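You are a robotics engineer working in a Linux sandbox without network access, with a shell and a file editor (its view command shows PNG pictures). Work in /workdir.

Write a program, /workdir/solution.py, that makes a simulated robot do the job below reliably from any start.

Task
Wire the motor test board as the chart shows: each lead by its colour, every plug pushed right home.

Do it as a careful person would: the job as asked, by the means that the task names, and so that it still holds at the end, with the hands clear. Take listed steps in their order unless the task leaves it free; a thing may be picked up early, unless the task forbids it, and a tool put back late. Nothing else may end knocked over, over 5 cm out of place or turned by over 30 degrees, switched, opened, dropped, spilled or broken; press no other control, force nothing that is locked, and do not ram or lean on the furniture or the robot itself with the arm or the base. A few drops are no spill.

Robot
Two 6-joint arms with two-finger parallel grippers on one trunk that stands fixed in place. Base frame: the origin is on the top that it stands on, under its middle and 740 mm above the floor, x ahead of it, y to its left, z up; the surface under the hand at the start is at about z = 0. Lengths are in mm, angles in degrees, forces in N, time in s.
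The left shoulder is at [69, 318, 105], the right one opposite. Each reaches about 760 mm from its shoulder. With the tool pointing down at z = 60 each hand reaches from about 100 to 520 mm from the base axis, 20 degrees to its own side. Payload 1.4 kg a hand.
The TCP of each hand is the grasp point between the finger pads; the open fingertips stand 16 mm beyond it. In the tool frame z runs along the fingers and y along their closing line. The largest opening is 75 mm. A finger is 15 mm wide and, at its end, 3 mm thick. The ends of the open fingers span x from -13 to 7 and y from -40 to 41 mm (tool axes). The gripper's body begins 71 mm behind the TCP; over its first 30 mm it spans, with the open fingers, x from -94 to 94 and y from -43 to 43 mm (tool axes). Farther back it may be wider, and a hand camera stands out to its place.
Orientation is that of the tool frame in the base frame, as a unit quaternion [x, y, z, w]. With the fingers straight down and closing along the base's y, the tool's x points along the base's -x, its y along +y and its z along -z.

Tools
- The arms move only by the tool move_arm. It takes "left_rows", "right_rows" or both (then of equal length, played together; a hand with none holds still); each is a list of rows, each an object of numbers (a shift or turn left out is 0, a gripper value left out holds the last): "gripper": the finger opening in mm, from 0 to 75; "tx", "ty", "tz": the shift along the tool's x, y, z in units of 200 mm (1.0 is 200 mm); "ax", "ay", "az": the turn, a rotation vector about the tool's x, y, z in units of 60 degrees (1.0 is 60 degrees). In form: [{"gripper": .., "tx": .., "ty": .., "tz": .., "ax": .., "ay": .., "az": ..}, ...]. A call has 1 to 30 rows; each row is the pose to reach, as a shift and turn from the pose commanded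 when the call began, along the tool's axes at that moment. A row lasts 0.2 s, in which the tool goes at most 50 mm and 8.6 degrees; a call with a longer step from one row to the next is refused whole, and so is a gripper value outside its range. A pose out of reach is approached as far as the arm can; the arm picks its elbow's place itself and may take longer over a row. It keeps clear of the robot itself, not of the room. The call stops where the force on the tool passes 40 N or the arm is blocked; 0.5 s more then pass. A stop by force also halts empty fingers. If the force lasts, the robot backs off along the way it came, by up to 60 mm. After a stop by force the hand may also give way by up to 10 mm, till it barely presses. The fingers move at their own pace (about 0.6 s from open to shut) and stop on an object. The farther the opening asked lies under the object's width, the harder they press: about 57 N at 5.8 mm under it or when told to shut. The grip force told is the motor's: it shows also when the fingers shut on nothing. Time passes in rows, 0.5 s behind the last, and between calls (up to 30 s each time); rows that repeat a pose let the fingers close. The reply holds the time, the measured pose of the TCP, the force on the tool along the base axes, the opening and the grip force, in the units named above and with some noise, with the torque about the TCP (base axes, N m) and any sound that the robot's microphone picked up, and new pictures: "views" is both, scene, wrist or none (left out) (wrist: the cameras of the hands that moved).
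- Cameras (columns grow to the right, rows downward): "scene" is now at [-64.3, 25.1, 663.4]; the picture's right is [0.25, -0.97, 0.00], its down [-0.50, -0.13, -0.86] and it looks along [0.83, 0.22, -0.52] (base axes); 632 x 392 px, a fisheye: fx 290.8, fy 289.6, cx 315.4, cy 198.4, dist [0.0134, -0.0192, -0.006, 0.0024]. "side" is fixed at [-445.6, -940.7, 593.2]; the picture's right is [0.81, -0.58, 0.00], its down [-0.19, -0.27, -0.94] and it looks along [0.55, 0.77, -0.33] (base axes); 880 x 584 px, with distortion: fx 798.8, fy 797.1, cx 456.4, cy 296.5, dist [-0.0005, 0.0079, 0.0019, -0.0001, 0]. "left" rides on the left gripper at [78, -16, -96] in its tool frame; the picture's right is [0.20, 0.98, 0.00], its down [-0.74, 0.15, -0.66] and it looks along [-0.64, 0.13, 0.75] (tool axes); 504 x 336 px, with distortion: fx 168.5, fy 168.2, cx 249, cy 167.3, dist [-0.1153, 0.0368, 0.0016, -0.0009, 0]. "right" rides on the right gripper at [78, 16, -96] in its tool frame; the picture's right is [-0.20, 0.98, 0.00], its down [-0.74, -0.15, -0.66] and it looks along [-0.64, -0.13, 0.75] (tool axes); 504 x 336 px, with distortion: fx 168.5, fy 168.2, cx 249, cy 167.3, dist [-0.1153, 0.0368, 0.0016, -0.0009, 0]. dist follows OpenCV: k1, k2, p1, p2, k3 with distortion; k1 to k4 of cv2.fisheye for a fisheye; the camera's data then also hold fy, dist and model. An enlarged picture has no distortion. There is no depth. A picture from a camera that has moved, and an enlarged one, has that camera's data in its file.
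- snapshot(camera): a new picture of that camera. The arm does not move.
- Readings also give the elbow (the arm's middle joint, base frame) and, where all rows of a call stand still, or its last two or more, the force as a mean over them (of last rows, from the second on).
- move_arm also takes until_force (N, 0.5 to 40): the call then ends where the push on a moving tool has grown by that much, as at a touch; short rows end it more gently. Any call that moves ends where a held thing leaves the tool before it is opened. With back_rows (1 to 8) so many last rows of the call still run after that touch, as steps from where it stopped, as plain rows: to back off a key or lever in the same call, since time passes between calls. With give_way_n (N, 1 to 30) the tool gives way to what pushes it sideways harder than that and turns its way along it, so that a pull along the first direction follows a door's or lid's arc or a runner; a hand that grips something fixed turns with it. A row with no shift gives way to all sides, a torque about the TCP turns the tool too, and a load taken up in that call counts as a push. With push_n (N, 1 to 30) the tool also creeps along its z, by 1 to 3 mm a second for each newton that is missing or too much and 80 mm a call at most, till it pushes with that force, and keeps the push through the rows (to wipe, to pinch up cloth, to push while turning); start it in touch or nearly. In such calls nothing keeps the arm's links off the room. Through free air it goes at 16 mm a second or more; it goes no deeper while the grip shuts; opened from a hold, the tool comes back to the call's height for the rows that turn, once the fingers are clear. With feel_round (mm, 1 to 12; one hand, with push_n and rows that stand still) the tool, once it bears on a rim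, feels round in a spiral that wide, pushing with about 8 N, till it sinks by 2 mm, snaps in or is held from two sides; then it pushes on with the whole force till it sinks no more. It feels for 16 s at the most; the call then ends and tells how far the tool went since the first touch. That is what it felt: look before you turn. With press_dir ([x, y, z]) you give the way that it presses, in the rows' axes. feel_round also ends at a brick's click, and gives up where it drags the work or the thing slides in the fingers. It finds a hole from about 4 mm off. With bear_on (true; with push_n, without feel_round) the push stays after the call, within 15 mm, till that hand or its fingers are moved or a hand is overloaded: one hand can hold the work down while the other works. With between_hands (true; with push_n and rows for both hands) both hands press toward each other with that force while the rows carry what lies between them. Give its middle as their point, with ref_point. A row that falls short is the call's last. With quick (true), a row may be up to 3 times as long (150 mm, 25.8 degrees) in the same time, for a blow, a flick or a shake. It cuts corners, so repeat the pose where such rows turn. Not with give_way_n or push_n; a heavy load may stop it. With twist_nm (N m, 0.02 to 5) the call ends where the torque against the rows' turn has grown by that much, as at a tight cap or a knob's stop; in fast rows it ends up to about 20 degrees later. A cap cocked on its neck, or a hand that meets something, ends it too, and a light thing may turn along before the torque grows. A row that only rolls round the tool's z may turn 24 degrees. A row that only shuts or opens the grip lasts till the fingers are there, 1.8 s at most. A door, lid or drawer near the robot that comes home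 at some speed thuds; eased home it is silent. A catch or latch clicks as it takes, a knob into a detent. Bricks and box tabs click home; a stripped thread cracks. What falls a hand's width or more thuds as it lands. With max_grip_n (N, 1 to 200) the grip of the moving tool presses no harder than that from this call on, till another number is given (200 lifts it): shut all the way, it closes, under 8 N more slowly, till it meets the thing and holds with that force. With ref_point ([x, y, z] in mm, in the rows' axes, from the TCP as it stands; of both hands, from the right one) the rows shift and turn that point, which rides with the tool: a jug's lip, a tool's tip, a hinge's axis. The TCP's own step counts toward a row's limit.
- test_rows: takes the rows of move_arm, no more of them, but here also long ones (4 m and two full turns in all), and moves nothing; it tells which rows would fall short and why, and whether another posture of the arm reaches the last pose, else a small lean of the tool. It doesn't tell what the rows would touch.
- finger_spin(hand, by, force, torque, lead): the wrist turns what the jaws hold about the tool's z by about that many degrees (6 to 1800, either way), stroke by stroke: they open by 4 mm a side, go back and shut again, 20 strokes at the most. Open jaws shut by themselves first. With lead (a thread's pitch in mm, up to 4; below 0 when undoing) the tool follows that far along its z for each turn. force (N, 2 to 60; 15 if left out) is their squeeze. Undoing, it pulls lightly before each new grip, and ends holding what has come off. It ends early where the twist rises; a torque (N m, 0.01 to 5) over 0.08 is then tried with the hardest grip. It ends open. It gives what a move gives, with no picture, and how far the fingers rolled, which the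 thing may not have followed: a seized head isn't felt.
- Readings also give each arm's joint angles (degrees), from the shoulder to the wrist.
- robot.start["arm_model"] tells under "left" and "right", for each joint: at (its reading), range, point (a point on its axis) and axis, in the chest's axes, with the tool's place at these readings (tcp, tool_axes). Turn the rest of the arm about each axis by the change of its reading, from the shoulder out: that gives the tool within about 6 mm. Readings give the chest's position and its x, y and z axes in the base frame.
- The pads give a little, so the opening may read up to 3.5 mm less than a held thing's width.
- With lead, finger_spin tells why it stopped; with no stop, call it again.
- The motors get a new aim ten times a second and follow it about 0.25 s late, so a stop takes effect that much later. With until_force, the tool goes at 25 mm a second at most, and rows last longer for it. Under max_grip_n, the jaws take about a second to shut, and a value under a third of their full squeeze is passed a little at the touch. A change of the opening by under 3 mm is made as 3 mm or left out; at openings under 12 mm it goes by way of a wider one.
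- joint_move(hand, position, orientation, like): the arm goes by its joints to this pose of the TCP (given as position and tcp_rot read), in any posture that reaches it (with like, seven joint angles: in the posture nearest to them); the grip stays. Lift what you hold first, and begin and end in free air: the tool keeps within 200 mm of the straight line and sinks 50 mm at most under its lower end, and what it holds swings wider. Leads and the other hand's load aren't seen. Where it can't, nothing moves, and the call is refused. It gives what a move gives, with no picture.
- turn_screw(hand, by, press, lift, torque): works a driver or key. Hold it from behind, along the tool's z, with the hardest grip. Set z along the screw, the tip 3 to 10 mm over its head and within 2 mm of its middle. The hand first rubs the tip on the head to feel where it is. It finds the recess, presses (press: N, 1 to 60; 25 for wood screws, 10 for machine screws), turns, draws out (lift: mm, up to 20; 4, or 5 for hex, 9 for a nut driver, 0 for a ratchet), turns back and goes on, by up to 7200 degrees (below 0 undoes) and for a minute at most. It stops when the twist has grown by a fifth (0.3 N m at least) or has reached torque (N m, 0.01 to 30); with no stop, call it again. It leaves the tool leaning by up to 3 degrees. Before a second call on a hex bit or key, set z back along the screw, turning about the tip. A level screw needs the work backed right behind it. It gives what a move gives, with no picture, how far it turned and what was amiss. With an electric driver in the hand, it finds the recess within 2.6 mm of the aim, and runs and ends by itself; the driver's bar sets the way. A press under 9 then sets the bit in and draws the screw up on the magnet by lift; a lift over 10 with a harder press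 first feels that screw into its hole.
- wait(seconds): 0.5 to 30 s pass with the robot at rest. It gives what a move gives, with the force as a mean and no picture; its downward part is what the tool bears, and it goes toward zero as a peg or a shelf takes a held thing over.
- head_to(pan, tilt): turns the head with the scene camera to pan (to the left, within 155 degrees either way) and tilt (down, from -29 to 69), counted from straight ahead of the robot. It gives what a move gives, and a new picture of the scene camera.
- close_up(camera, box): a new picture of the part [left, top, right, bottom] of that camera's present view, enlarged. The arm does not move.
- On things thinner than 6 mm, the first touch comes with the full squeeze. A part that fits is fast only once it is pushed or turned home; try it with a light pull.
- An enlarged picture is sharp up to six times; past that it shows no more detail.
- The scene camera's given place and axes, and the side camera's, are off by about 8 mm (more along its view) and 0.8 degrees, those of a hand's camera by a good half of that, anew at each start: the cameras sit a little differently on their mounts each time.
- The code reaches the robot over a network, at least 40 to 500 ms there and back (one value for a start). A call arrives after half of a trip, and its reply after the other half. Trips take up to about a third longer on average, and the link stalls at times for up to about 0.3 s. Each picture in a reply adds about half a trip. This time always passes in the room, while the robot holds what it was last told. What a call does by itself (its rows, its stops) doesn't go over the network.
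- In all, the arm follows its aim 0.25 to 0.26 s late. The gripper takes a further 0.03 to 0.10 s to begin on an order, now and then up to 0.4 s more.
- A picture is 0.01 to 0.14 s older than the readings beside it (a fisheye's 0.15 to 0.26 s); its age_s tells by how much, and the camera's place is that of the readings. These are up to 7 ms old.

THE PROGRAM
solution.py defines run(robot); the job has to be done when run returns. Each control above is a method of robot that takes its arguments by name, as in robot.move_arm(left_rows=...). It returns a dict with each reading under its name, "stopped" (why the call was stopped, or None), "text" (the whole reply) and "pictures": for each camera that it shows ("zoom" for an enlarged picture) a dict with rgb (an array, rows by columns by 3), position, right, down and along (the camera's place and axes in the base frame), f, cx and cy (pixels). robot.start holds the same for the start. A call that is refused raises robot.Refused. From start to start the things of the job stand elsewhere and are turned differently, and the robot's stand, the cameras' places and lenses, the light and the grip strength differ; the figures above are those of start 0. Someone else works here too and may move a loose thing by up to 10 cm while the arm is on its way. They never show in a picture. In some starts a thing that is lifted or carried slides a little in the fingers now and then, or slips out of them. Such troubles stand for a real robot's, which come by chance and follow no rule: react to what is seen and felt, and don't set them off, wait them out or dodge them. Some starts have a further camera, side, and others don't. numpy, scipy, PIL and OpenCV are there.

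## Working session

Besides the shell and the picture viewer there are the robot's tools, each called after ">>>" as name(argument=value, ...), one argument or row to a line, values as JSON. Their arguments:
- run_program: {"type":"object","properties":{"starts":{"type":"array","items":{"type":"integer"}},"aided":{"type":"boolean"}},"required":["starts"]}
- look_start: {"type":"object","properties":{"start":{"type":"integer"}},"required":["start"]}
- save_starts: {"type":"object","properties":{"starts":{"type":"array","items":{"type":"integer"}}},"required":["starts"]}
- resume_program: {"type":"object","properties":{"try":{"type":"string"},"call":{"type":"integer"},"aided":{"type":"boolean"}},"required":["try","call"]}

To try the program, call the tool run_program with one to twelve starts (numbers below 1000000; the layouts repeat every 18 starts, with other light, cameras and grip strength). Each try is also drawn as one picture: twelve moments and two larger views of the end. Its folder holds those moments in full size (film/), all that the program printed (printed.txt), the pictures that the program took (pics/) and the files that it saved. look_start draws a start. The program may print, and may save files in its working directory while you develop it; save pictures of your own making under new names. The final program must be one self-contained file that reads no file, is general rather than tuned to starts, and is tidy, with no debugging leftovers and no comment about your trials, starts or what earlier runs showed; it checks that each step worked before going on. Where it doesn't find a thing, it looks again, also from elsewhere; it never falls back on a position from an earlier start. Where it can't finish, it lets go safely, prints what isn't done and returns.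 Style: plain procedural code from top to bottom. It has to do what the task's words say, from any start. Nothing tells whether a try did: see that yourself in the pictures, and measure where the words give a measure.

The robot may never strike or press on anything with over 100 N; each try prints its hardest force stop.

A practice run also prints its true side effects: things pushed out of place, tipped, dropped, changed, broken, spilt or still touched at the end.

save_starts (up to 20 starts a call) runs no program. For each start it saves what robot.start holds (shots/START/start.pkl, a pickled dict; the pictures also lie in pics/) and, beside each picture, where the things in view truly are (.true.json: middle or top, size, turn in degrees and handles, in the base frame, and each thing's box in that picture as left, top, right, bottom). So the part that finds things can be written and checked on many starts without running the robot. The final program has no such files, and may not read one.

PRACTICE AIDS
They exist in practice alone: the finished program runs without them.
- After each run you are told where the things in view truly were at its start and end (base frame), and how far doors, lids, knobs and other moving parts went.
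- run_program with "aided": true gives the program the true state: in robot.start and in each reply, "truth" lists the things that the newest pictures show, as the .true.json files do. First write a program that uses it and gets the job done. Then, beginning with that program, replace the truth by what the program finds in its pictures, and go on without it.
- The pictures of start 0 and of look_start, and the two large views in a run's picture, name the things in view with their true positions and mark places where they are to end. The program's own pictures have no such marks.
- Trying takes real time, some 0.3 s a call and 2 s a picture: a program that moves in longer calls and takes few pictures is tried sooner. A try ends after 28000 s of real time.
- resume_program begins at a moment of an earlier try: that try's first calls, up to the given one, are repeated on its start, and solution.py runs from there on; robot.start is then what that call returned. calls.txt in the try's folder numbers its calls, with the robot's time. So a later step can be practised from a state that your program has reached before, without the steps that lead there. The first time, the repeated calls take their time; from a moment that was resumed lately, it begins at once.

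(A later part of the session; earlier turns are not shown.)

View /workdir/v/a.png

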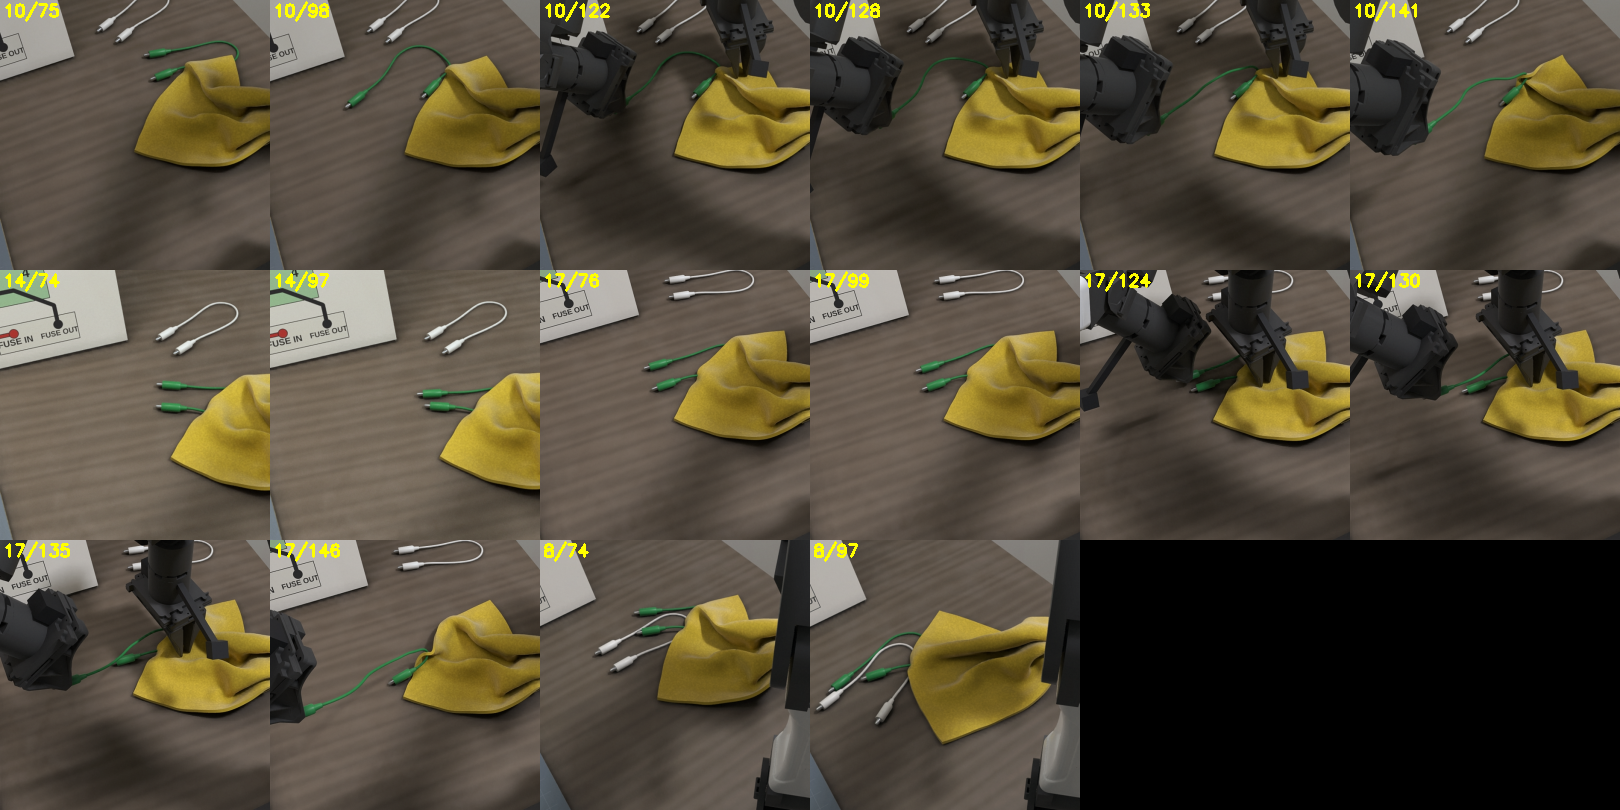

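```bash
cd /workdir && cat build.sh && wc -l src/* && cat src/p1_head.py src/p2_arm.py
```

```text
#!/bin/sh
cd /workdir
if [ -n "$1" ]; then cat src/p*.py dbg.py "$@" > solution.py; else cat src/p*.py > solution.py; fi
python3 -m py_compile solution.py && (python3 -m pyflakes solution.py 2>/dev/null | grep -v redefin | head; true)
  140 src/p1_head.py
  218 src/p2_arm.py
  346 src/p3_cam.py
  399 src/p4_see.py
  458 src/p5_job.py
   45 src/p6_cloth.py
  168 src/p9_run.py
 1774 total
"""Wire the motor test board as its chart shows.

The robot finds the board, reads the chart and calibrates its arms and cameras
on the sockets. Then, plug by plug, it picks the plug off the table, swings it
upright between the fingers against the side of a block, aims the pin with the
hand's camera and pushes until the plug snaps home.

Lengths are in mm and angles in degrees. A pose is (position, rotation matrix).
A plug is (middle, unit vector toward its pin). All state lives in the dict `job`.
"""
import contextlib
import itertools
import re

import cv2
import numpy as np
from scipy import ndimage
from scipy.optimize import least_squares
from scipy.spatial.transform import Rotation

# The board, in its own frame: origin under POWER, x toward the motors.
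SOCKETS = {
    "A": (116, 114), "B": (116, 38), "C": (116, -38), "D": (116, -114),
    "1": (42, 78), "2": (42, 28), "3": (42, -28), "4": (42, -78), "POWER": (0, 0),
    "BATTERY": (-72, 90), "FUSE IN": (-72, -40), "FUSE OUT": (-72, -108),
}
PATTERN = np.array(list(SOCKETS.values()), float)
TOP = 30.0
# Boxes are (x from, x to, y from, y to, height).
PLATE = (-123, 177, -180, 180, 12)
BLOCKS = [(-25, 59, -104, 104, TOP), (-104, -56, 60, 140, TOP), (-104, -56, -138, -14, TOP)]
MOTORS = [box for y in (114, 38, -38, -114)
          for box in ((90, 166, y - 28, y + 28, TOP), (135, 165, y - 22, y + 20, 50))]
DRIVER_GREEN = np.array([0.83, 1.0, 0.79])
TABLE_WARMTH = 0.26  # log(red / blue) of the table's wood
# The chart draws the board to scale; these are its sheet's corners in that drawing.
SHEET = np.array([[213, 210], [213, -210], [-126, -210], [-126, 210]], float)

# A plug's outline: distance from its middle toward the pin, and radius there.
PLUG_ALONG = np.array([-22.5, -13.5, -13.4, -11.0, 13.5, 13.6, 22.5])
PLUG_RADIUS = np.array([2.5, 3.5, 4.5, 5.9, 5.9, 2.75, 2.75])
PIN_END, SHOULDER, HEEL, BODY_RADIUS, PIN_RADIUS = 22.5, 13.5, -11.0, 5.9, 2.75
SWING_ARM = PIN_END - PIN_RADIUS - HEEL
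HANG_OUT, HANG_DOWN = 55.0, 215.0  # where a lead's other end hangs from the hand that holds one plug
CARRY_HEIGHT = 330.0
SLACK_LEAD = 195.0  # up to this distance between its plugs, a lead does not pull
HUES = {"red": 2, "yellow": 47, "green": 135, "blue": 222}
COLOURS = [*HUES, "white", "black"]

# The arms.
HANDS = ("left", "right")
ARM_BASE = {"left": np.array([60.0, 300, 105]), "right": np.array([60.0, -300, 105])}
MIRROR = {"left": -1, "right": 1}
SHOULDER_OUT, UPPER_ARM, FOREARM, WRIST, ELBOW_BEND = 20.0, 264.0, 252.25, 74.0, 13.76
WRIST_TO_TCP = np.array([44.0, 0, 166.3])
JOINT_MIN = np.array([-148.0, -88, 37, -88, 2, -118])
JOINT_MAX = np.array([173.0, 118, 175, 88, 178, 118])
JOINT_STEP = np.array([5.0, 5, 6, 7, 7, 7])
STIFFNESS = np.radians([80, 80, 80, 12, 12, 12])  # N m per degree
FRICTION = np.array([0.25, 0.65, 0.7, 0.6, 0.5, 0.35])  # degrees that a joint trails its command
SAG = np.array([0, 0.07, 0.07, 0.5, 1.0, 0])  # degrees per N m that the readings miss
LINK_MASS = np.array([1.47, 0.98, 0.47, 0.4, 0.7])
NEAREST = 205.0  # a raised hand keeps this far from its arm's base
FARTHEST = 605.0  # and up to this far from it, a hand can take a plug off the table
STANCES = ((50, 215), (-35, 380), (10, 400))  # where a hand waits: degrees to its own side, and reach
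UP = np.array([0.0, 0, 1])
PAD = np.array([-1.0, 0, 10])  # where the fingers press on a plug, in the tool's frame
GRIP_AT = -10.5  # where along a plug they take it
LIGHT_GRIP = 1.5  # N; lets a plug swing between the pads
HELD_ANGLE = 20.0  # held at this angle to the fingers, a plug points about straight away from the wrist


class Trouble(Exception):
    """A step did not work; the text says how."""


# ---------------------------------------------------------------- geometry

def unit(v):
    v = np.asarray(v, float)
    return v / np.maximum(np.linalg.norm(v, axis=-1, keepdims=True), 1e-9)


def length(v):
    return np.linalg.norm(v, axis=-1)


def turn(vector):
    """Rotation matrix of a rotation vector in degrees."""
    return cv2.Rodrigues(np.radians(np.asarray(vector, float)))[0]


def turn_between(first, second):
    """Rotation vector, in the first frame's axes, that takes it to the second."""
    return np.degrees(cv2.Rodrigues(first.T @ second)[0].ravel())


def heading(v):
    return np.degrees(np.arctan2(v[1], v[0]))


def direction(azimuth, elevation=0.0):
    a, e = np.broadcast_arrays(np.radians(azimuth), np.radians(elevation))
    return np.stack([np.cos(a) * np.cos(e), np.sin(a) * np.cos(e), np.sin(e)], -1)


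def wrap(angle):
    return (angle + 180) % 360 - 180


def at_height(points, z):
    xy = np.asarray(points, float)[..., :2]
    return np.concatenate([xy, np.full_like(xy[..., :1], z)], -1)


def circle(count):
    return direction(np.arange(count) * 360 / count)[:, :2]


def ramp(value, zero, one):
    return np.clip((value - zero) / (one - zero), 0, 1)


def tool_rotation(azimuth, tilt):
    """Fingers down, swung by tilt toward azimuth; the camera is on the opposite side."""
    return turn([0, 0, azimuth]) @ turn([0, 180 - tilt, 0])


def from_board(board, points):
    return np.asarray(points, float) @ turn([0, 0, board[2]]).T + at_height(board, 0)


def to_board(board, points):
    return (np.asarray(points, float) - at_height(board, 0)) @ turn([0, 0, board[2]])


def socket_place(board, name):
    return from_board(board, at_height(SOCKETS[name], TOP))


# ---------------------------------------------------------------- arm model

def chain(hand, joints):
    """Each joint's axis and a point on it, and the tool's pose."""
    mirror = MIRROR[hand]
    swing = turn([0, 0, mirror * joints[0]])
    pitches = np.cumsum(joints[1:4]) - [0, ELBOW_BEND, 0]
    points = [ARM_BASE[hand], ARM_BASE[hand] + SHOULDER_OUT * swing[:, 0]]
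    for link, pitch in zip((UPPER_ARM, FOREARM, WRIST), np.radians(pitches)):
        points.append(points[-1] + link * (np.sin(pitch) * swing[:, 0] + np.cos(pitch) * UP))
    wrist = swing @ turn([0, pitches[2], 0])
    tool = wrist @ turn([mirror * (joints[4] - 90), 0, 0]) @ turn([0, 0, mirror * joints[5]])
    axes = [mirror * UP, *[swing[:, 1]] * 3, mirror * wrist[:, 0], mirror * tool[:, 2]]
    return np.array(axes), np.array(points + points[-1:]), (points[-1] + tool @ WRIST_TO_TCP, tool)


def pose_of(hand, joints):
    return chain(hand, joints)[2]


def joints_of(hand, pose):
    """Inverse of pose_of; beyond the arm's reach the elbow comes out straight."""
    mirror = MIRROR[hand]
    wrist = pose[0] - pose[1] @ WRIST_TO_TCP - ARM_BASE[hand]
    tool = turn([0, 0, -heading(wrist)]) @ pose[1]
    pitch = np.arctan2(tool[0, 2], tool[2, 2]) % (2 * np.pi)
    out = np.hypot(wrist[0], wrist[1]) - SHOULDER_OUT - WRIST * np.sin(pitch)
    rise = wrist[2] - WRIST * np.cos(pitch)
    cosine = (out ** 2 + rise ** 2 - UPPER_ARM ** 2 - FOREARM ** 2) / (2 * UPPER_ARM * FOREARM)
    elbow = np.arccos(min(1.0, max(-1.0, cosine)))
    shoulder = np.arctan2(out, rise) - np.arctan2(FOREARM * np.sin(elbow), UPPER_ARM + FOREARM * np.cos(elbow))
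    joints = [mirror * np.arctan2(wrist[1], wrist[0]), shoulder, elbow, pitch - shoulder - elbow,
              mirror * np.arctan2(-tool[1, 2], np.hypot(tool[1, 0], tool[1, 1])),
              mirror * np.arctan2(tool[1, 0], tool[1, 1])]
    return np.degrees(joints) + [0, 0, ELBOW_BEND, -ELBOW_BEND, 90, 0]


def levers(hand, joints, point):
    """How far a point that rides with the tool moves per radian of each joint (6 by 3)."""
    axes, pivots, _ = chain(hand, joints)
    return np.cross(axes, point - pivots)


def droop(hand, joints):
    """How far the arm's weight bends each joint beyond its reading."""
    axes, pivots, (_, tool) = chain(hand, joints)
    centres = np.vstack([(pivots[1:5] + pivots[2:6]) / 2, pivots[5] + tool @ [10, 0, 80]])
    moments = np.array([LINK_MASS[max(j - 1, 0):] @ (centres[max(j - 1, 0):] - pivots[j]) for j in range(6)])
    return SAG * 9.81e-3 * (axes[:, 1] * moments[:, 0] - axes[:, 0] * moments[:, 1])


def read_pose(job, hand):
    reply = job["reply"]
    return np.array(reply[hand + "_position"], float), Rotation.from_quat(reply[hand + "_tcp_rot"]).as_matrix()


def read_joints(job, hand):
    return joints_of(hand, read_pose(job, hand))


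def true_pose(job, hand, joints=None):
    """Where the tool really is when the motors stand at these angles (default: now)."""
    joints = read_joints(job, hand) if joints is None else joints
    position, rotation = pose_of(hand, joints + job["offset"][hand] + droop(hand, joints))
    return position + job["shift"][hand], rotation


def motor_angles(job, hand, pose):
    joints = joints_of(hand, (pose[0] - job["shift"][hand], pose[1]))
    return joints - job["offset"][hand] - droop(hand, joints)


def reach_of(hand, place):
    return length((place - ARM_BASE[hand])[:2])


def other_hand(hand):
    return HANDS[hand == "left"]


def slack(job, hand, pose):
    """Degrees left to the nearest joint limit at a pose; below 0 it is out of reach."""
    joints = joints_of(hand, (pose[0] - job["shift"][hand], pose[1]))
    motors = joints - job["offset"][hand]
    return min((motors - JOINT_MIN).min(), (JOINT_MAX - motors).min(), joints[2] - JOINT_MIN[2])


# ---------------------------------------------------------------- moving

def call(job, control, **arguments):
    try:
        reply = getattr(job["robot"], control)(**arguments)
    except job["robot"].Refused as refusal:
        raise Trouble(f"{control} was refused: {refusal}") from None
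    if "left_position" in reply:
        job["reply"] = reply
    for line in reply["text"].splitlines():
        if line.startswith("heard"):
            job["sounds"] += re.findall("snap|pop", line)
    return reply


def anchor(job, hand):
    """Command the arm by its joints to stay where it is; afterwards the command is known exactly."""
    joints = job["command"][hand] = read_joints(job, hand)
    position, rotation = pose_of(hand, joints)
    with contextlib.suppress(Trouble):
        call(job, "joint_move", hand=hand, position=position.tolist(),
             orientation=Rotation.from_matrix(rotation).as_quat().tolist(), like=np.insert(joints, 2, 0).tolist())


def settle(job, hand):
    """Let the arm come to rest in free air and see that it stands where it was told to."""
    call(job, "wait", seconds=0.5)
    if (np.abs(job["command"][hand] - read_joints(job, hand)) > 1.5 * FRICTION + 0.5).any():
        anchor(job, hand)


def drive(job, hand, aims, step=40.0, grip=None, **options):
    """Command a list of motor angles in turn, in rows of at most step mm."""
    path = [job["command"][hand]]
    for aim in aims:
        aim = np.clip(aim, JOINT_MIN - [0, 0, 5, 0, 0, 0], JOINT_MAX)
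        for count in itertools.count(1):
            between = np.linspace(path[-1], aim, count + 1)
            poses = [pose_of(hand, joints) for joints in between]
            if all(length(b[0] - a[0]) <= step and length(turn_between(a[1], b[1])) <= 8.3
                   for a, b in zip(poses, poses[1:])):
                break
        path += list(between[1:])
    for first in range(1, len(path), 30):
        origin, axes = pose_of(hand, path[first - 1])
        rows = []
        for joints in path[first:first + 30]:
            position, rotation = pose_of(hand, joints)
            values = np.r_[(position - origin) @ axes / 200, turn_between(axes, rotation) / 60]
            rows.append(dict(zip(("tx", "ty", "tz", "ax", "ay", "az"), values.tolist())))
            job["command"][hand] = joints
        if grip is not None:
            rows[0]["gripper"] = float(grip)
        reply = call(job, "move_arm", **{hand + "_rows": rows}, **options)
        if reply["stopped"]:
            anchor(job, hand)
            raise Trouble(reply["stopped"])


def move(job, hand, poses, **options):
    """Take the real tool through poses, leading each joint by what its friction holds back."""
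    last, aims = read_joints(job, hand), []
    for pose in poses:
        joints = motor_angles(job, hand, pose)
        aims.append(joints + FRICTION * np.clip((joints - last) / 0.15, -1, 1))
        last = joints
    drive(job, hand, aims, **options)
    if np.abs(job["command"][hand] - read_joints(job, hand)).max() > 12:
        anchor(job, hand)
        raise Trouble("the arm does not follow")


def line(start, end, step=25.0):
    """Poses along the straight way from one pose (left out) to another."""
    spin = turn_between(start[1], end[1])
    count = int(max(length(end[0] - start[0]) / step, length(spin) / 7)) + 1
    return [(start[0] + part * (end[0] - start[0]), start[1] @ turn(part * spin))
            for part in np.arange(1, count + 1) / count]


def slide(job, hand, pose, step=25.0, **options):
    move(job, hand, line(true_pose(job, hand), pose, step), **options)


def press_on(job, hand, pose):
    """Step toward a pose against a resistance, keeping up the load that each joint bears already."""
    joints, aim = read_joints(job, hand), motor_angles(job, hand, pose)
    lead = job["command"][hand] - joints
    load = lead - np.clip(lead, -FRICTION, FRICTION)
    drive(job, hand, [aim + load + FRICTION * np.clip((aim - joints) / 0.15, -1, 1)], step=12)


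def tool_point(pose, point):
    return pose[0] + pose[1] @ point


def pushing(hand, joints, point, force):
    """The command that makes a point of the tool push with a force while the motors stand at these angles."""
    return joints + levers(hand, joints, tool_point(pose_of(hand, joints), point)) @ force / 1000 / STIFFNESS


def come_down(job, hand, point, target, tolerance, beyond):
    """Aim a point of the tool at a target with the wrist, then lower it there from the shoulder."""
    for tries_left in range(7, -1, -1):
        joints, command = read_joints(job, hand), job["command"][hand].copy()
        arms = np.radians(levers(hand, joints, tool_point(pose_of(hand, joints), point))[[1, 3, 4]])
        change = np.linalg.solve(arms.T, target - tool_point(true_pose(job, hand), point))
        misses = np.abs(change[1:]) * length(arms[1:])
        if misses.max() < tolerance or not tries_left:
            break
        for joint, angle, miss in zip((3, 4), change[1:], misses):
            if miss >= tolerance:
                lead = max(FRICTION[joint], np.sign(angle) * (command[joint] - joints[joint]))
                command[joint] = joints[joint] + np.clip(angle + np.sign(angle) * lead, -5, 5)
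        drive(job, hand, [command])
    command[1] = joints[1] + change[0] + FRICTION[1] + beyond / length(arms[0])
    drive(job, hand, [command], step=8)


def relax(job, hand):
    drive(job, hand, [read_joints(job, hand)])


def set_grip(job, hand, opening, force=200):
    drive(job, hand, [job["command"][hand]], grip=opening, max_grip_n=force)


def opening(job, hand):
    return job["reply"][hand + "_opening"]
```

```bash
cd /workdir && cat src/p3_cam.py
```

```text
# ---------------------------------------------------------------- cameras

def as_view(picture):
    """A picture with its pinhole model: place, axes (as columns) and lens matrix."""
    return {"rgb": picture["rgb"], "place": np.array(picture["position"], float),
            "axes": np.array([picture["right"], picture["down"], picture["along"]], float).T,
            "lens": np.array([[picture["f"], 0, picture["cx"]],
                              [0, picture.get("fy", picture["f"]), picture["cy"]], [0, 0, 1.0]])}


def to_pixel(view, points):
    seen = (np.asarray(points, float) - view["place"]) @ (view["axes"] @ view["lens"].T)
    return seen[..., :2] / np.maximum(seen[..., 2:], 1e-3)


def sight(view, pixels):
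    return unit(at_height(pixels, 1) @ np.linalg.inv(view["axes"] @ view["lens"].T))


def on_level(view, pixels, z):
    rays = sight(view, pixels)
    return view["place"] + rays * (z - view["place"][2]) / np.minimum(rays[..., 2:], -1e-3)


def in_picture(view, points, border=0):
    pixels = to_pixel(view, points)
    return ((pixels >= border) & (pixels < np.array(view["rgb"].shape[1::-1]) - border)).all(-1)


def sample(image, pixels):
    """Interpolated image values at any array of pixels."""
    count = pixels.size // 2
    grid = np.zeros((count // 1024 + 1, 1024, 2), np.float32)
    grid.reshape(-1, 2)[:count] = np.clip(pixels.reshape(-1, 2), -9, 9999)
    values = cv2.remap(image, grid, None, cv2.INTER_LINEAR, borderMode=cv2.BORDER_REPLICATE)
    return values.reshape(grid.size // 2, -1)[:count].reshape(pixels.shape[:-1] + image.shape[2:])


def level_grid(low, high, step, z):
    xs, ys = np.arange(low[0], high[0], step), np.arange(low[1], high[1], step)
    return at_height(np.stack(np.meshgrid(xs, ys, indexing="ij"), -1), z)


def remounted(view, error):
    """The view of a camera that sits off its given place by a shift and a turn in its own axes."""
    return dict(view, place=view["place"] + view["axes"] @ error[:3], axes=view["axes"] @ turn(error[3:]))


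def in_frame(view, pose):
    return dict(view, place=(view["place"] - pose[0]) @ pose[1], axes=pose[1].T @ view["axes"])


def out_of_frame(view, pose):
    return dict(view, place=pose[0] + pose[1] @ view["place"], axes=pose[1] @ view["axes"])


def close_up(job, camera, rays):
    """An enlarged picture that takes in the rays (in the camera's axes)."""
    whole = job["whole"][camera]
    size = np.array(whole["rgb"].shape[1::-1], float)
    rays = unit(rays)
    rays[:, 2] = np.maximum(rays[:, 2], 0.4)
    lens = (np.zeros(3), np.zeros(3), as_view(whole)["lens"], np.array(whole["dist"], float))
    project = cv2.fisheye.projectPoints if whole.get("model") == "fisheye" else cv2.projectPoints
    pixels = project(rays[None], *lens)[0].reshape(-1, 2)
    shape = np.ones(2) if camera == "scene" else size / size[0]
    half = shape * np.clip((np.ptp(pixels, axis=0) / shape).max(), size[0] / 6, (size / shape).min()) / 2
    middle = np.clip((pixels.min(0) + pixels.max(0)) / 2, half, size - half)
    box = np.round(np.r_[middle - half, middle + half]).astype(int).tolist()
    view = as_view(call(job, "close_up", camera=camera, box=box)["pictures"]["zoom"])
    view["rgb"] = (view["rgb"] * job["balance"][camera]).astype(np.float32)
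    return remounted(view, job["mount"][camera])


def ball(middle, radius):
    return middle + radius * np.vstack([np.eye(3), -np.eye(3)])


def look_from_head(job, target, radius):
    """Turn the head to a place and take an enlarged picture of its surroundings."""
    way = target - job["eye"]
    tilt = np.degrees(np.arctan2(-way[2], length(way[:2])))
    reply = call(job, "head_to", pan=float(heading(way)), tilt=float(min(tilt, 68)))
    whole = remounted(as_view(reply["pictures"]["scene"]), job["mount"]["scene"])
    middle = (target - whole["place"]) @ whole["axes"]
    return close_up(job, "scene", ball(middle, radius))


def hand_camera(job, hand, pose):
    """The hand's camera, without a new picture, if the tool stood at a pose."""
    return out_of_frame(remounted(job["camera"][hand], job["mount"][hand]), pose)


def look_from_hand(job, hand, points):
    """An enlarged picture from a hand's camera that takes in the points."""
    pose = true_pose(job, hand)
    camera = hand_camera(job, hand, pose)
    view = close_up(job, hand, (points - camera["place"]) @ camera["axes"])
    return dict(view, place=camera["place"], axes=camera["axes"])


# ---------------------------------------------------------------- sockets

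def find_discs(view, low, high):
    """Places at the sockets' height that look like a small disc on a plain ground."""
    step = 0.8
    grid = level_grid(low, high, step, TOP)
    image = cv2.GaussianBlur(sample(np.log(view["rgb"] + 12), to_pixel(view, grid)), (0, 0), 0.5)

    def shifted(way):
        return cv2.warpAffine(image, np.c_[np.eye(2), -way / step], image.shape[1::-1])

    def gap(first, second):
        return cv2.transform(cv2.absdiff(first, second), np.ones((1, 3)) / 3)

    contrast, uneven, last = np.inf, 0, shifted(5 * circle(12)[-1])
    for way in circle(12):
        outside = shifted(5 * way)
        contrast = np.minimum(contrast, np.maximum(gap(outside, shifted(1.8 * way)), gap(outside, shifted(2.9 * way))))
        uneven, last = uneven + gap(outside, last) / 12, outside
    score = (contrast - uneven) * in_picture(view, grid, 4)
    peaks = (score == ndimage.maximum_filter(score, 11)) & (score > 0.04)
    return grid[peaks][np.argsort(-score[peaks])[:40]]


def disc_middle(view, guess):
    """The middle of a socket's rim near a guess, or None if no such rim shows."""
    image = cv2.GaussianBlur(view["rgb"], (0, 0), 0.6)
    ways, radii = at_height(circle(32), 0), np.arange(1.5, 5.6, 0.1)
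    middle = guess
    for _ in range(3):
        rings = sample(image, to_pixel(view, middle + radii[:, None, None] * ways))
        gap = np.abs(rings - np.median(rings[-8:], 0)).mean(-1)
        rim = radii[::-1][np.argmax(gap[::-1] > 0.35 * gap[:-10].max(0), 0)]
        fit = least_squares(lambda c: rim - c[2] - ways[:, :2] @ c[:2], [0, 0, np.median(rim)],
                            loss="cauchy", f_scale=0.15)
        middle = middle + at_height(fit.x, 0)
    return middle if 2.8 < fit.x[2] < 4.7 and np.mean(np.abs(fit.fun) < 0.3) > 0.7 else None


def socket_near(view, guess):
    """The middle of a socket, even a half hidden one, near a guess in a close picture; and how clear it is."""
    image = cv2.GaussianBlur(np.log(view["rgb"] + 15), (0, 0), 0.9)
    ways = at_height(circle(24), 0)

    def score(shifts):
        rings = at_height(shifts, 0)[:, None, None] + np.array([2.8, 3.6, 4.4])[:, None, None] * ways
        hole, rim, block = np.moveaxis(sample(image, to_pixel(view, guess + rings)), 1, 0)
        steps = np.array([length(hole - rim), length(rim - block)])
        return np.sqrt((steps / (steps + 0.4)).prod(0)).mean(1) - 0.001 * length(shifts) ** 2

    grid = level_grid((-9, -9), (9, 9), 0.3, 0).reshape(-1, 3)[:, :2]
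    shift, clearness = best_of(score, grid[score(grid).argmax()], [0.15, 0.15], 3, 50)
    return guess + at_height(shift, 0), clearness


def match_pattern(discs, near=None):
    """How many discs the socket pattern explains at best, the board's pose then, and where it puts the sockets."""
    seen, model = discs[:, :2] @ [1, 1j], PATTERN @ [1, 1j]
    i, j = np.nonzero(~np.eye(len(seen), dtype=bool))
    best = (0, None, None)
    for a, b in itertools.combinations(range(len(model)), 2):
        spin = (seen[i] - seen[j]) / (model[a] - model[b])
        shift = seen[i] - spin * model[a]
        likely = (np.abs(np.abs(spin) - 1) < 0.15) & (np.abs(np.angle(spin, deg=True)) < 60)
        if near is not None:
            likely &= (np.abs(shift - near[:2] @ [1, 1j]) < 60) & (np.abs(np.angle(spin, deg=True) - near[2]) < 14)
        if likely.any():
            spin, shift = spin[likely], shift[likely]
            placed = spin[:, None] * model + shift[:, None]
            fits = np.maximum(0, 1 - (np.abs(placed[..., None] - seen).min(2) / 5) ** 2).sum(1)
            k = fits.argmax()
            if fits[k] > best[0]:
                best = (fits[k], np.array([shift[k].real, shift[k].imag, np.angle(spin[k], deg=True)]),
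                        at_height(np.c_[placed[k].real, placed[k].imag], TOP))
    return best


def find_sockets(view, near):
    """The pixel of each socket that a roughly known camera shows of a roughly known board."""
    pixels = to_pixel(view, find_discs(view, near[:2] - [170, 210], near[:2] + [220, 210]))
    trials = []
    for pitch, roll in itertools.product((0, -4, 4), repeat=2):
        leaning = dict(view, axes=turn([roll, pitch, 0]) @ view["axes"])
        middle = at_height(near, TOP)
        leaning["place"] = view["place"] + middle - on_level(leaning, to_pixel(view, middle), TOP)
        trials.append((*match_pattern(on_level(leaning, pixels, TOP), near), leaning))
    fit, _, places, leaning = max(trials, key=lambda trial: trial[0])
    found, discs = {}, on_level(leaning, pixels, TOP)
    for name, place in zip(SOCKETS, places if fit > 4.5 else []):
        misses = length(discs - place)
        middle = disc_middle(leaning, discs[misses.argmin()]) if misses.min() < 7 else None
        if middle is not None:
            found[name] = to_pixel(leaning, middle)
    return found


def find_board(job):
    """Set the board's rough pose from the head's pictures."""
    for target in ([350, 80, 0], [350, 350, 0], [350, -250, 0], [550, 80, 0]):
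        target = np.array(target, float)
        view = look_from_head(job, target, 380)
        fit, board, _ = match_pattern(find_discs(view, target - [260, 400, 0], target + [260, 400, 0]))
        if fit > 7:
            job["board"] = board
            job["balance"]["scene"] *= white_balance([(view, find_sockets(view, board), None)])
            return
    raise Trouble("the board is not in sight")


# ---------------------------------------------------------------- calibration

def fingertips(gap):
    """The points of the fingertips, in the tool's frame, that stand out most in its camera's picture."""
    return np.array([[6.3, side * (gap / 2 + 1.7), 15.5] for side in (-1, 1)])


def tip_pixels(view, gap):
    """Where the two dark, narrow fingertips end in a picture."""
    light = cv2.GaussianBlur(np.log(view["rgb"][..., 1] + 15), (0, 0), 0.7)
    across, ahead = np.meshgrid(np.arange(-22, 22, 0.1), np.arange(-22, 22, 0.1))
    places, patches, scores = [], [], []
    for tip in fingertips(gap):
        forward = unit(np.cross([0, 1, 0], tip - view["place"]))
        places.append(tip + across[..., None] * [0, 1, 0] + ahead[..., None] * forward * np.sign(forward[2]))
        patches.append(sample(light, to_pixel(view, places[-1])))
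        inside, outside = ([np.roll(patches[-1], (-on, -aside), (0, 1)) for aside, on in probes] for probes in (
            ((0, -8), (0, -20), (0, -35)), ((0, 10), (-25, 5), (25, 5), (-42, -15), (42, -15))))
        scores.append(np.sort(outside, 0)[:2].mean(0) - np.max(inside, 0))
    # A camera that sits off its place shifts both tips alike.
    both = sum(ndimage.maximum_filter(score, 31) for score in scores) * (np.hypot(across, ahead) < 18)
    common = np.hypot(across - across.flat[both.argmax()], ahead - ahead.flat[both.argmax()]) < 3
    pixels = []
    for place, patch, score in zip(places, patches, scores):
        row, column = np.unravel_index((score * common).argmax(), score.shape)
        row += np.diff(patch[row - 12:row + 13, column]).argmax() - 12
        steps = np.diff(patch[row - 6, column - 32:column + 33])
        pixels.append(to_pixel(view, place[row, column + (steps[:32].argmin() + steps[32:].argmax() - 31) // 2]))
    return np.array(pixels)


def find_fingertips(job, hand):
    """Show the fingers against the bright driver block: (view in the tool's frame, opening, pixels of the tips)."""
    middle = from_board(job["board"], [17, 0, TOP])
    azimuth, views = heading(middle - ARM_BASE[hand]), []
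    poses = [(middle + 36 * UP - (12 + tilt) * direction(azimuth), tool_rotation(azimuth, tilt))
             for tilt in (0, 10, 20, 30, 38)]
    position, rotation = next((pose for pose in poses if slack(job, hand, pose) > 4), poses[-1])
    travel(job, hand, (position + 15 * UP, rotation), 100, grip=50)
    for aside in (-7, 7):
        slide(job, hand, (position + aside * direction(azimuth + 60), rotation))
        pose = true_pose(job, hand)
        views.append(in_frame(look_from_hand(job, hand, pose[0] + fingertips(105) @ pose[1].T), pose))
    view = dict(views[0], rgb=np.maximum(views[0]["rgb"], views[1]["rgb"]))
    return view, opening(job, hand), tip_pixels(view, opening(job, hand))


def calibration_poses(job, hand, count):
    """Poses with a good view of the sockets, as unlike each other as can be."""
    sockets = from_board(job["board"], at_height(PATTERN, TOP))
    poses = []
    for aside, least in ((0, 8), (50, 8), (100, 7), (150, 7)):
        target = from_board(job["board"], [35, -MIRROR[hand] * aside, 0])
        for azimuth, tilt, z, back in itertools.product(range(-150, 151, 15), (0, 15, 30, 42), (110, 170),
                                                        (20, 70, 120, 170)):
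            pose = (target + z * UP - back * direction(azimuth), tool_rotation(azimuth, tilt))
            rays = unit(sockets - hand_camera(job, hand, pose)["place"])
            x, y, z = (rays @ pose[1]).T
            seen = (rays[:, 2] < -0.5) & (x < 0) & (-x < 0.65 * z) & (np.abs(y) < z)
            if seen.sum() >= least and slack(job, hand, pose) > 3 and clear(job, hand, pose, 75, 25):
                poses.append(pose)
        if len(poses) >= 4 * count:
            break
    if not poses:
        return []
    angles = np.array([joints_of(hand, pose) for pose in poses]) * [1, 1, 1, 1, 1.5, 0.6]
    chosen = [int(length(angles - angles.mean(0)).argmax())]
    while len(chosen) < min(count, len(poses)):
        chosen.append(int(length(angles[:, None] - angles[chosen]).min(1).argmax()))
    return [poses[k] for k in sorted(chosen, key=lambda k: angles[k, 5])]


def white_balance(sightings):
    """Channel gains that give the driver block its known green around its sockets."""
    colours = [np.median(sample(view["rgb"], to_pixel(view, on_level(view, found[name], TOP)
                                                      + at_height(7 * circle(16), 0))), 0)
               for view, found, _ in sightings for name in found if name in ("1", "2", "3", "4", "POWER")]
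    gains = DRIVER_GREEN / np.median(unit(colours), 0)
    return gains / gains.mean()


def solve_calibration(job, sightings, tips):
    """Fit the board's pose, the cameras' mounts and the joints' offsets to all that was seen."""
    spread = np.r_[30, 30, 4, [8] * 3, [0.7] * 3, ([4] * 3 + [0.45] * 3) * 2,
                   [0.5, 0.8, 1.2, 2.5, 2.5, 2.5] * 2, [10, 10, 5] * 2]
    rough = job["board"]

    def misfit(guess):
        values = guess * spread
        job["board"] = rough + values[:3]
        job["mount"] = dict(zip(("scene",) + HANDS, values[3:21].reshape(3, 6)))
        job["offset"] = dict(zip(HANDS, values[21:33].reshape(2, 6)))
        job["shift"] = dict(zip(HANDS, values[33:].reshape(2, 3)))
        errors = [guess]
        for camera, seen in sightings.items():
            for view, found, joints in seen:
                if camera == "scene":
                    model = remounted(view, job["mount"][camera])
                else:
                    model = dict(hand_camera(job, camera, true_pose(job, camera, joints)), lens=view["lens"])
                places = from_board(job["board"], at_height([SOCKETS[name] for name in found], TOP))
                angles = (to_pixel(model, places) - list(found.values())) / view["lens"][0, 0]
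                errors.append(angles.ravel() / (0.0005 if camera == "scene" else 0.004))
        for hand, (view, gap, pixels) in tips.items():
            angles = (to_pixel(remounted(view, job["mount"][hand]), fingertips(gap)) - pixels) / view["lens"][0, 0]
            errors.append(angles.ravel() / 0.001)
        return np.concatenate(errors)

    fit = least_squares(misfit, np.zeros(len(spread)), loss="soft_l1", f_scale=2.5)
    return np.sqrt(np.mean(misfit(fit.x) ** 2))


def calibrate(job):
    """Look at the sockets with every camera and learn how the readings differ from the truth."""
    view = look_from_head(job, from_board(job["board"], [20, 0, TOP]), 190)
    sightings = {"scene": [(view, find_sockets(view, job["board"]), None)]}
    tips = {}
    for hand in HANDS:
        sightings[hand] = []
        for pose in calibration_poses(job, hand, 6):
            travel(job, hand, pose, grip=75)
            settle(job, hand)
            view = look_from_hand(job, hand, from_board(job["board"], at_height(PATTERN * 1.15, TOP)))
            found = find_sockets(view, job["board"])
            if len(found) >= 5:
                sightings[hand].append((view, found, read_joints(job, hand)))
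        if len(sightings[hand]) < 2:
            raise Trouble(f"the {hand} hand's camera does not show the sockets")
        job["balance"][hand] *= white_balance(sightings[hand])
        tips[hand] = find_fingertips(job, hand)
        park(job, hand)
    if solve_calibration(job, sightings, tips) > 1.5:
        solve_calibration(job, sightings, {})
        raise Trouble("the cameras do not agree on where the board is")
```

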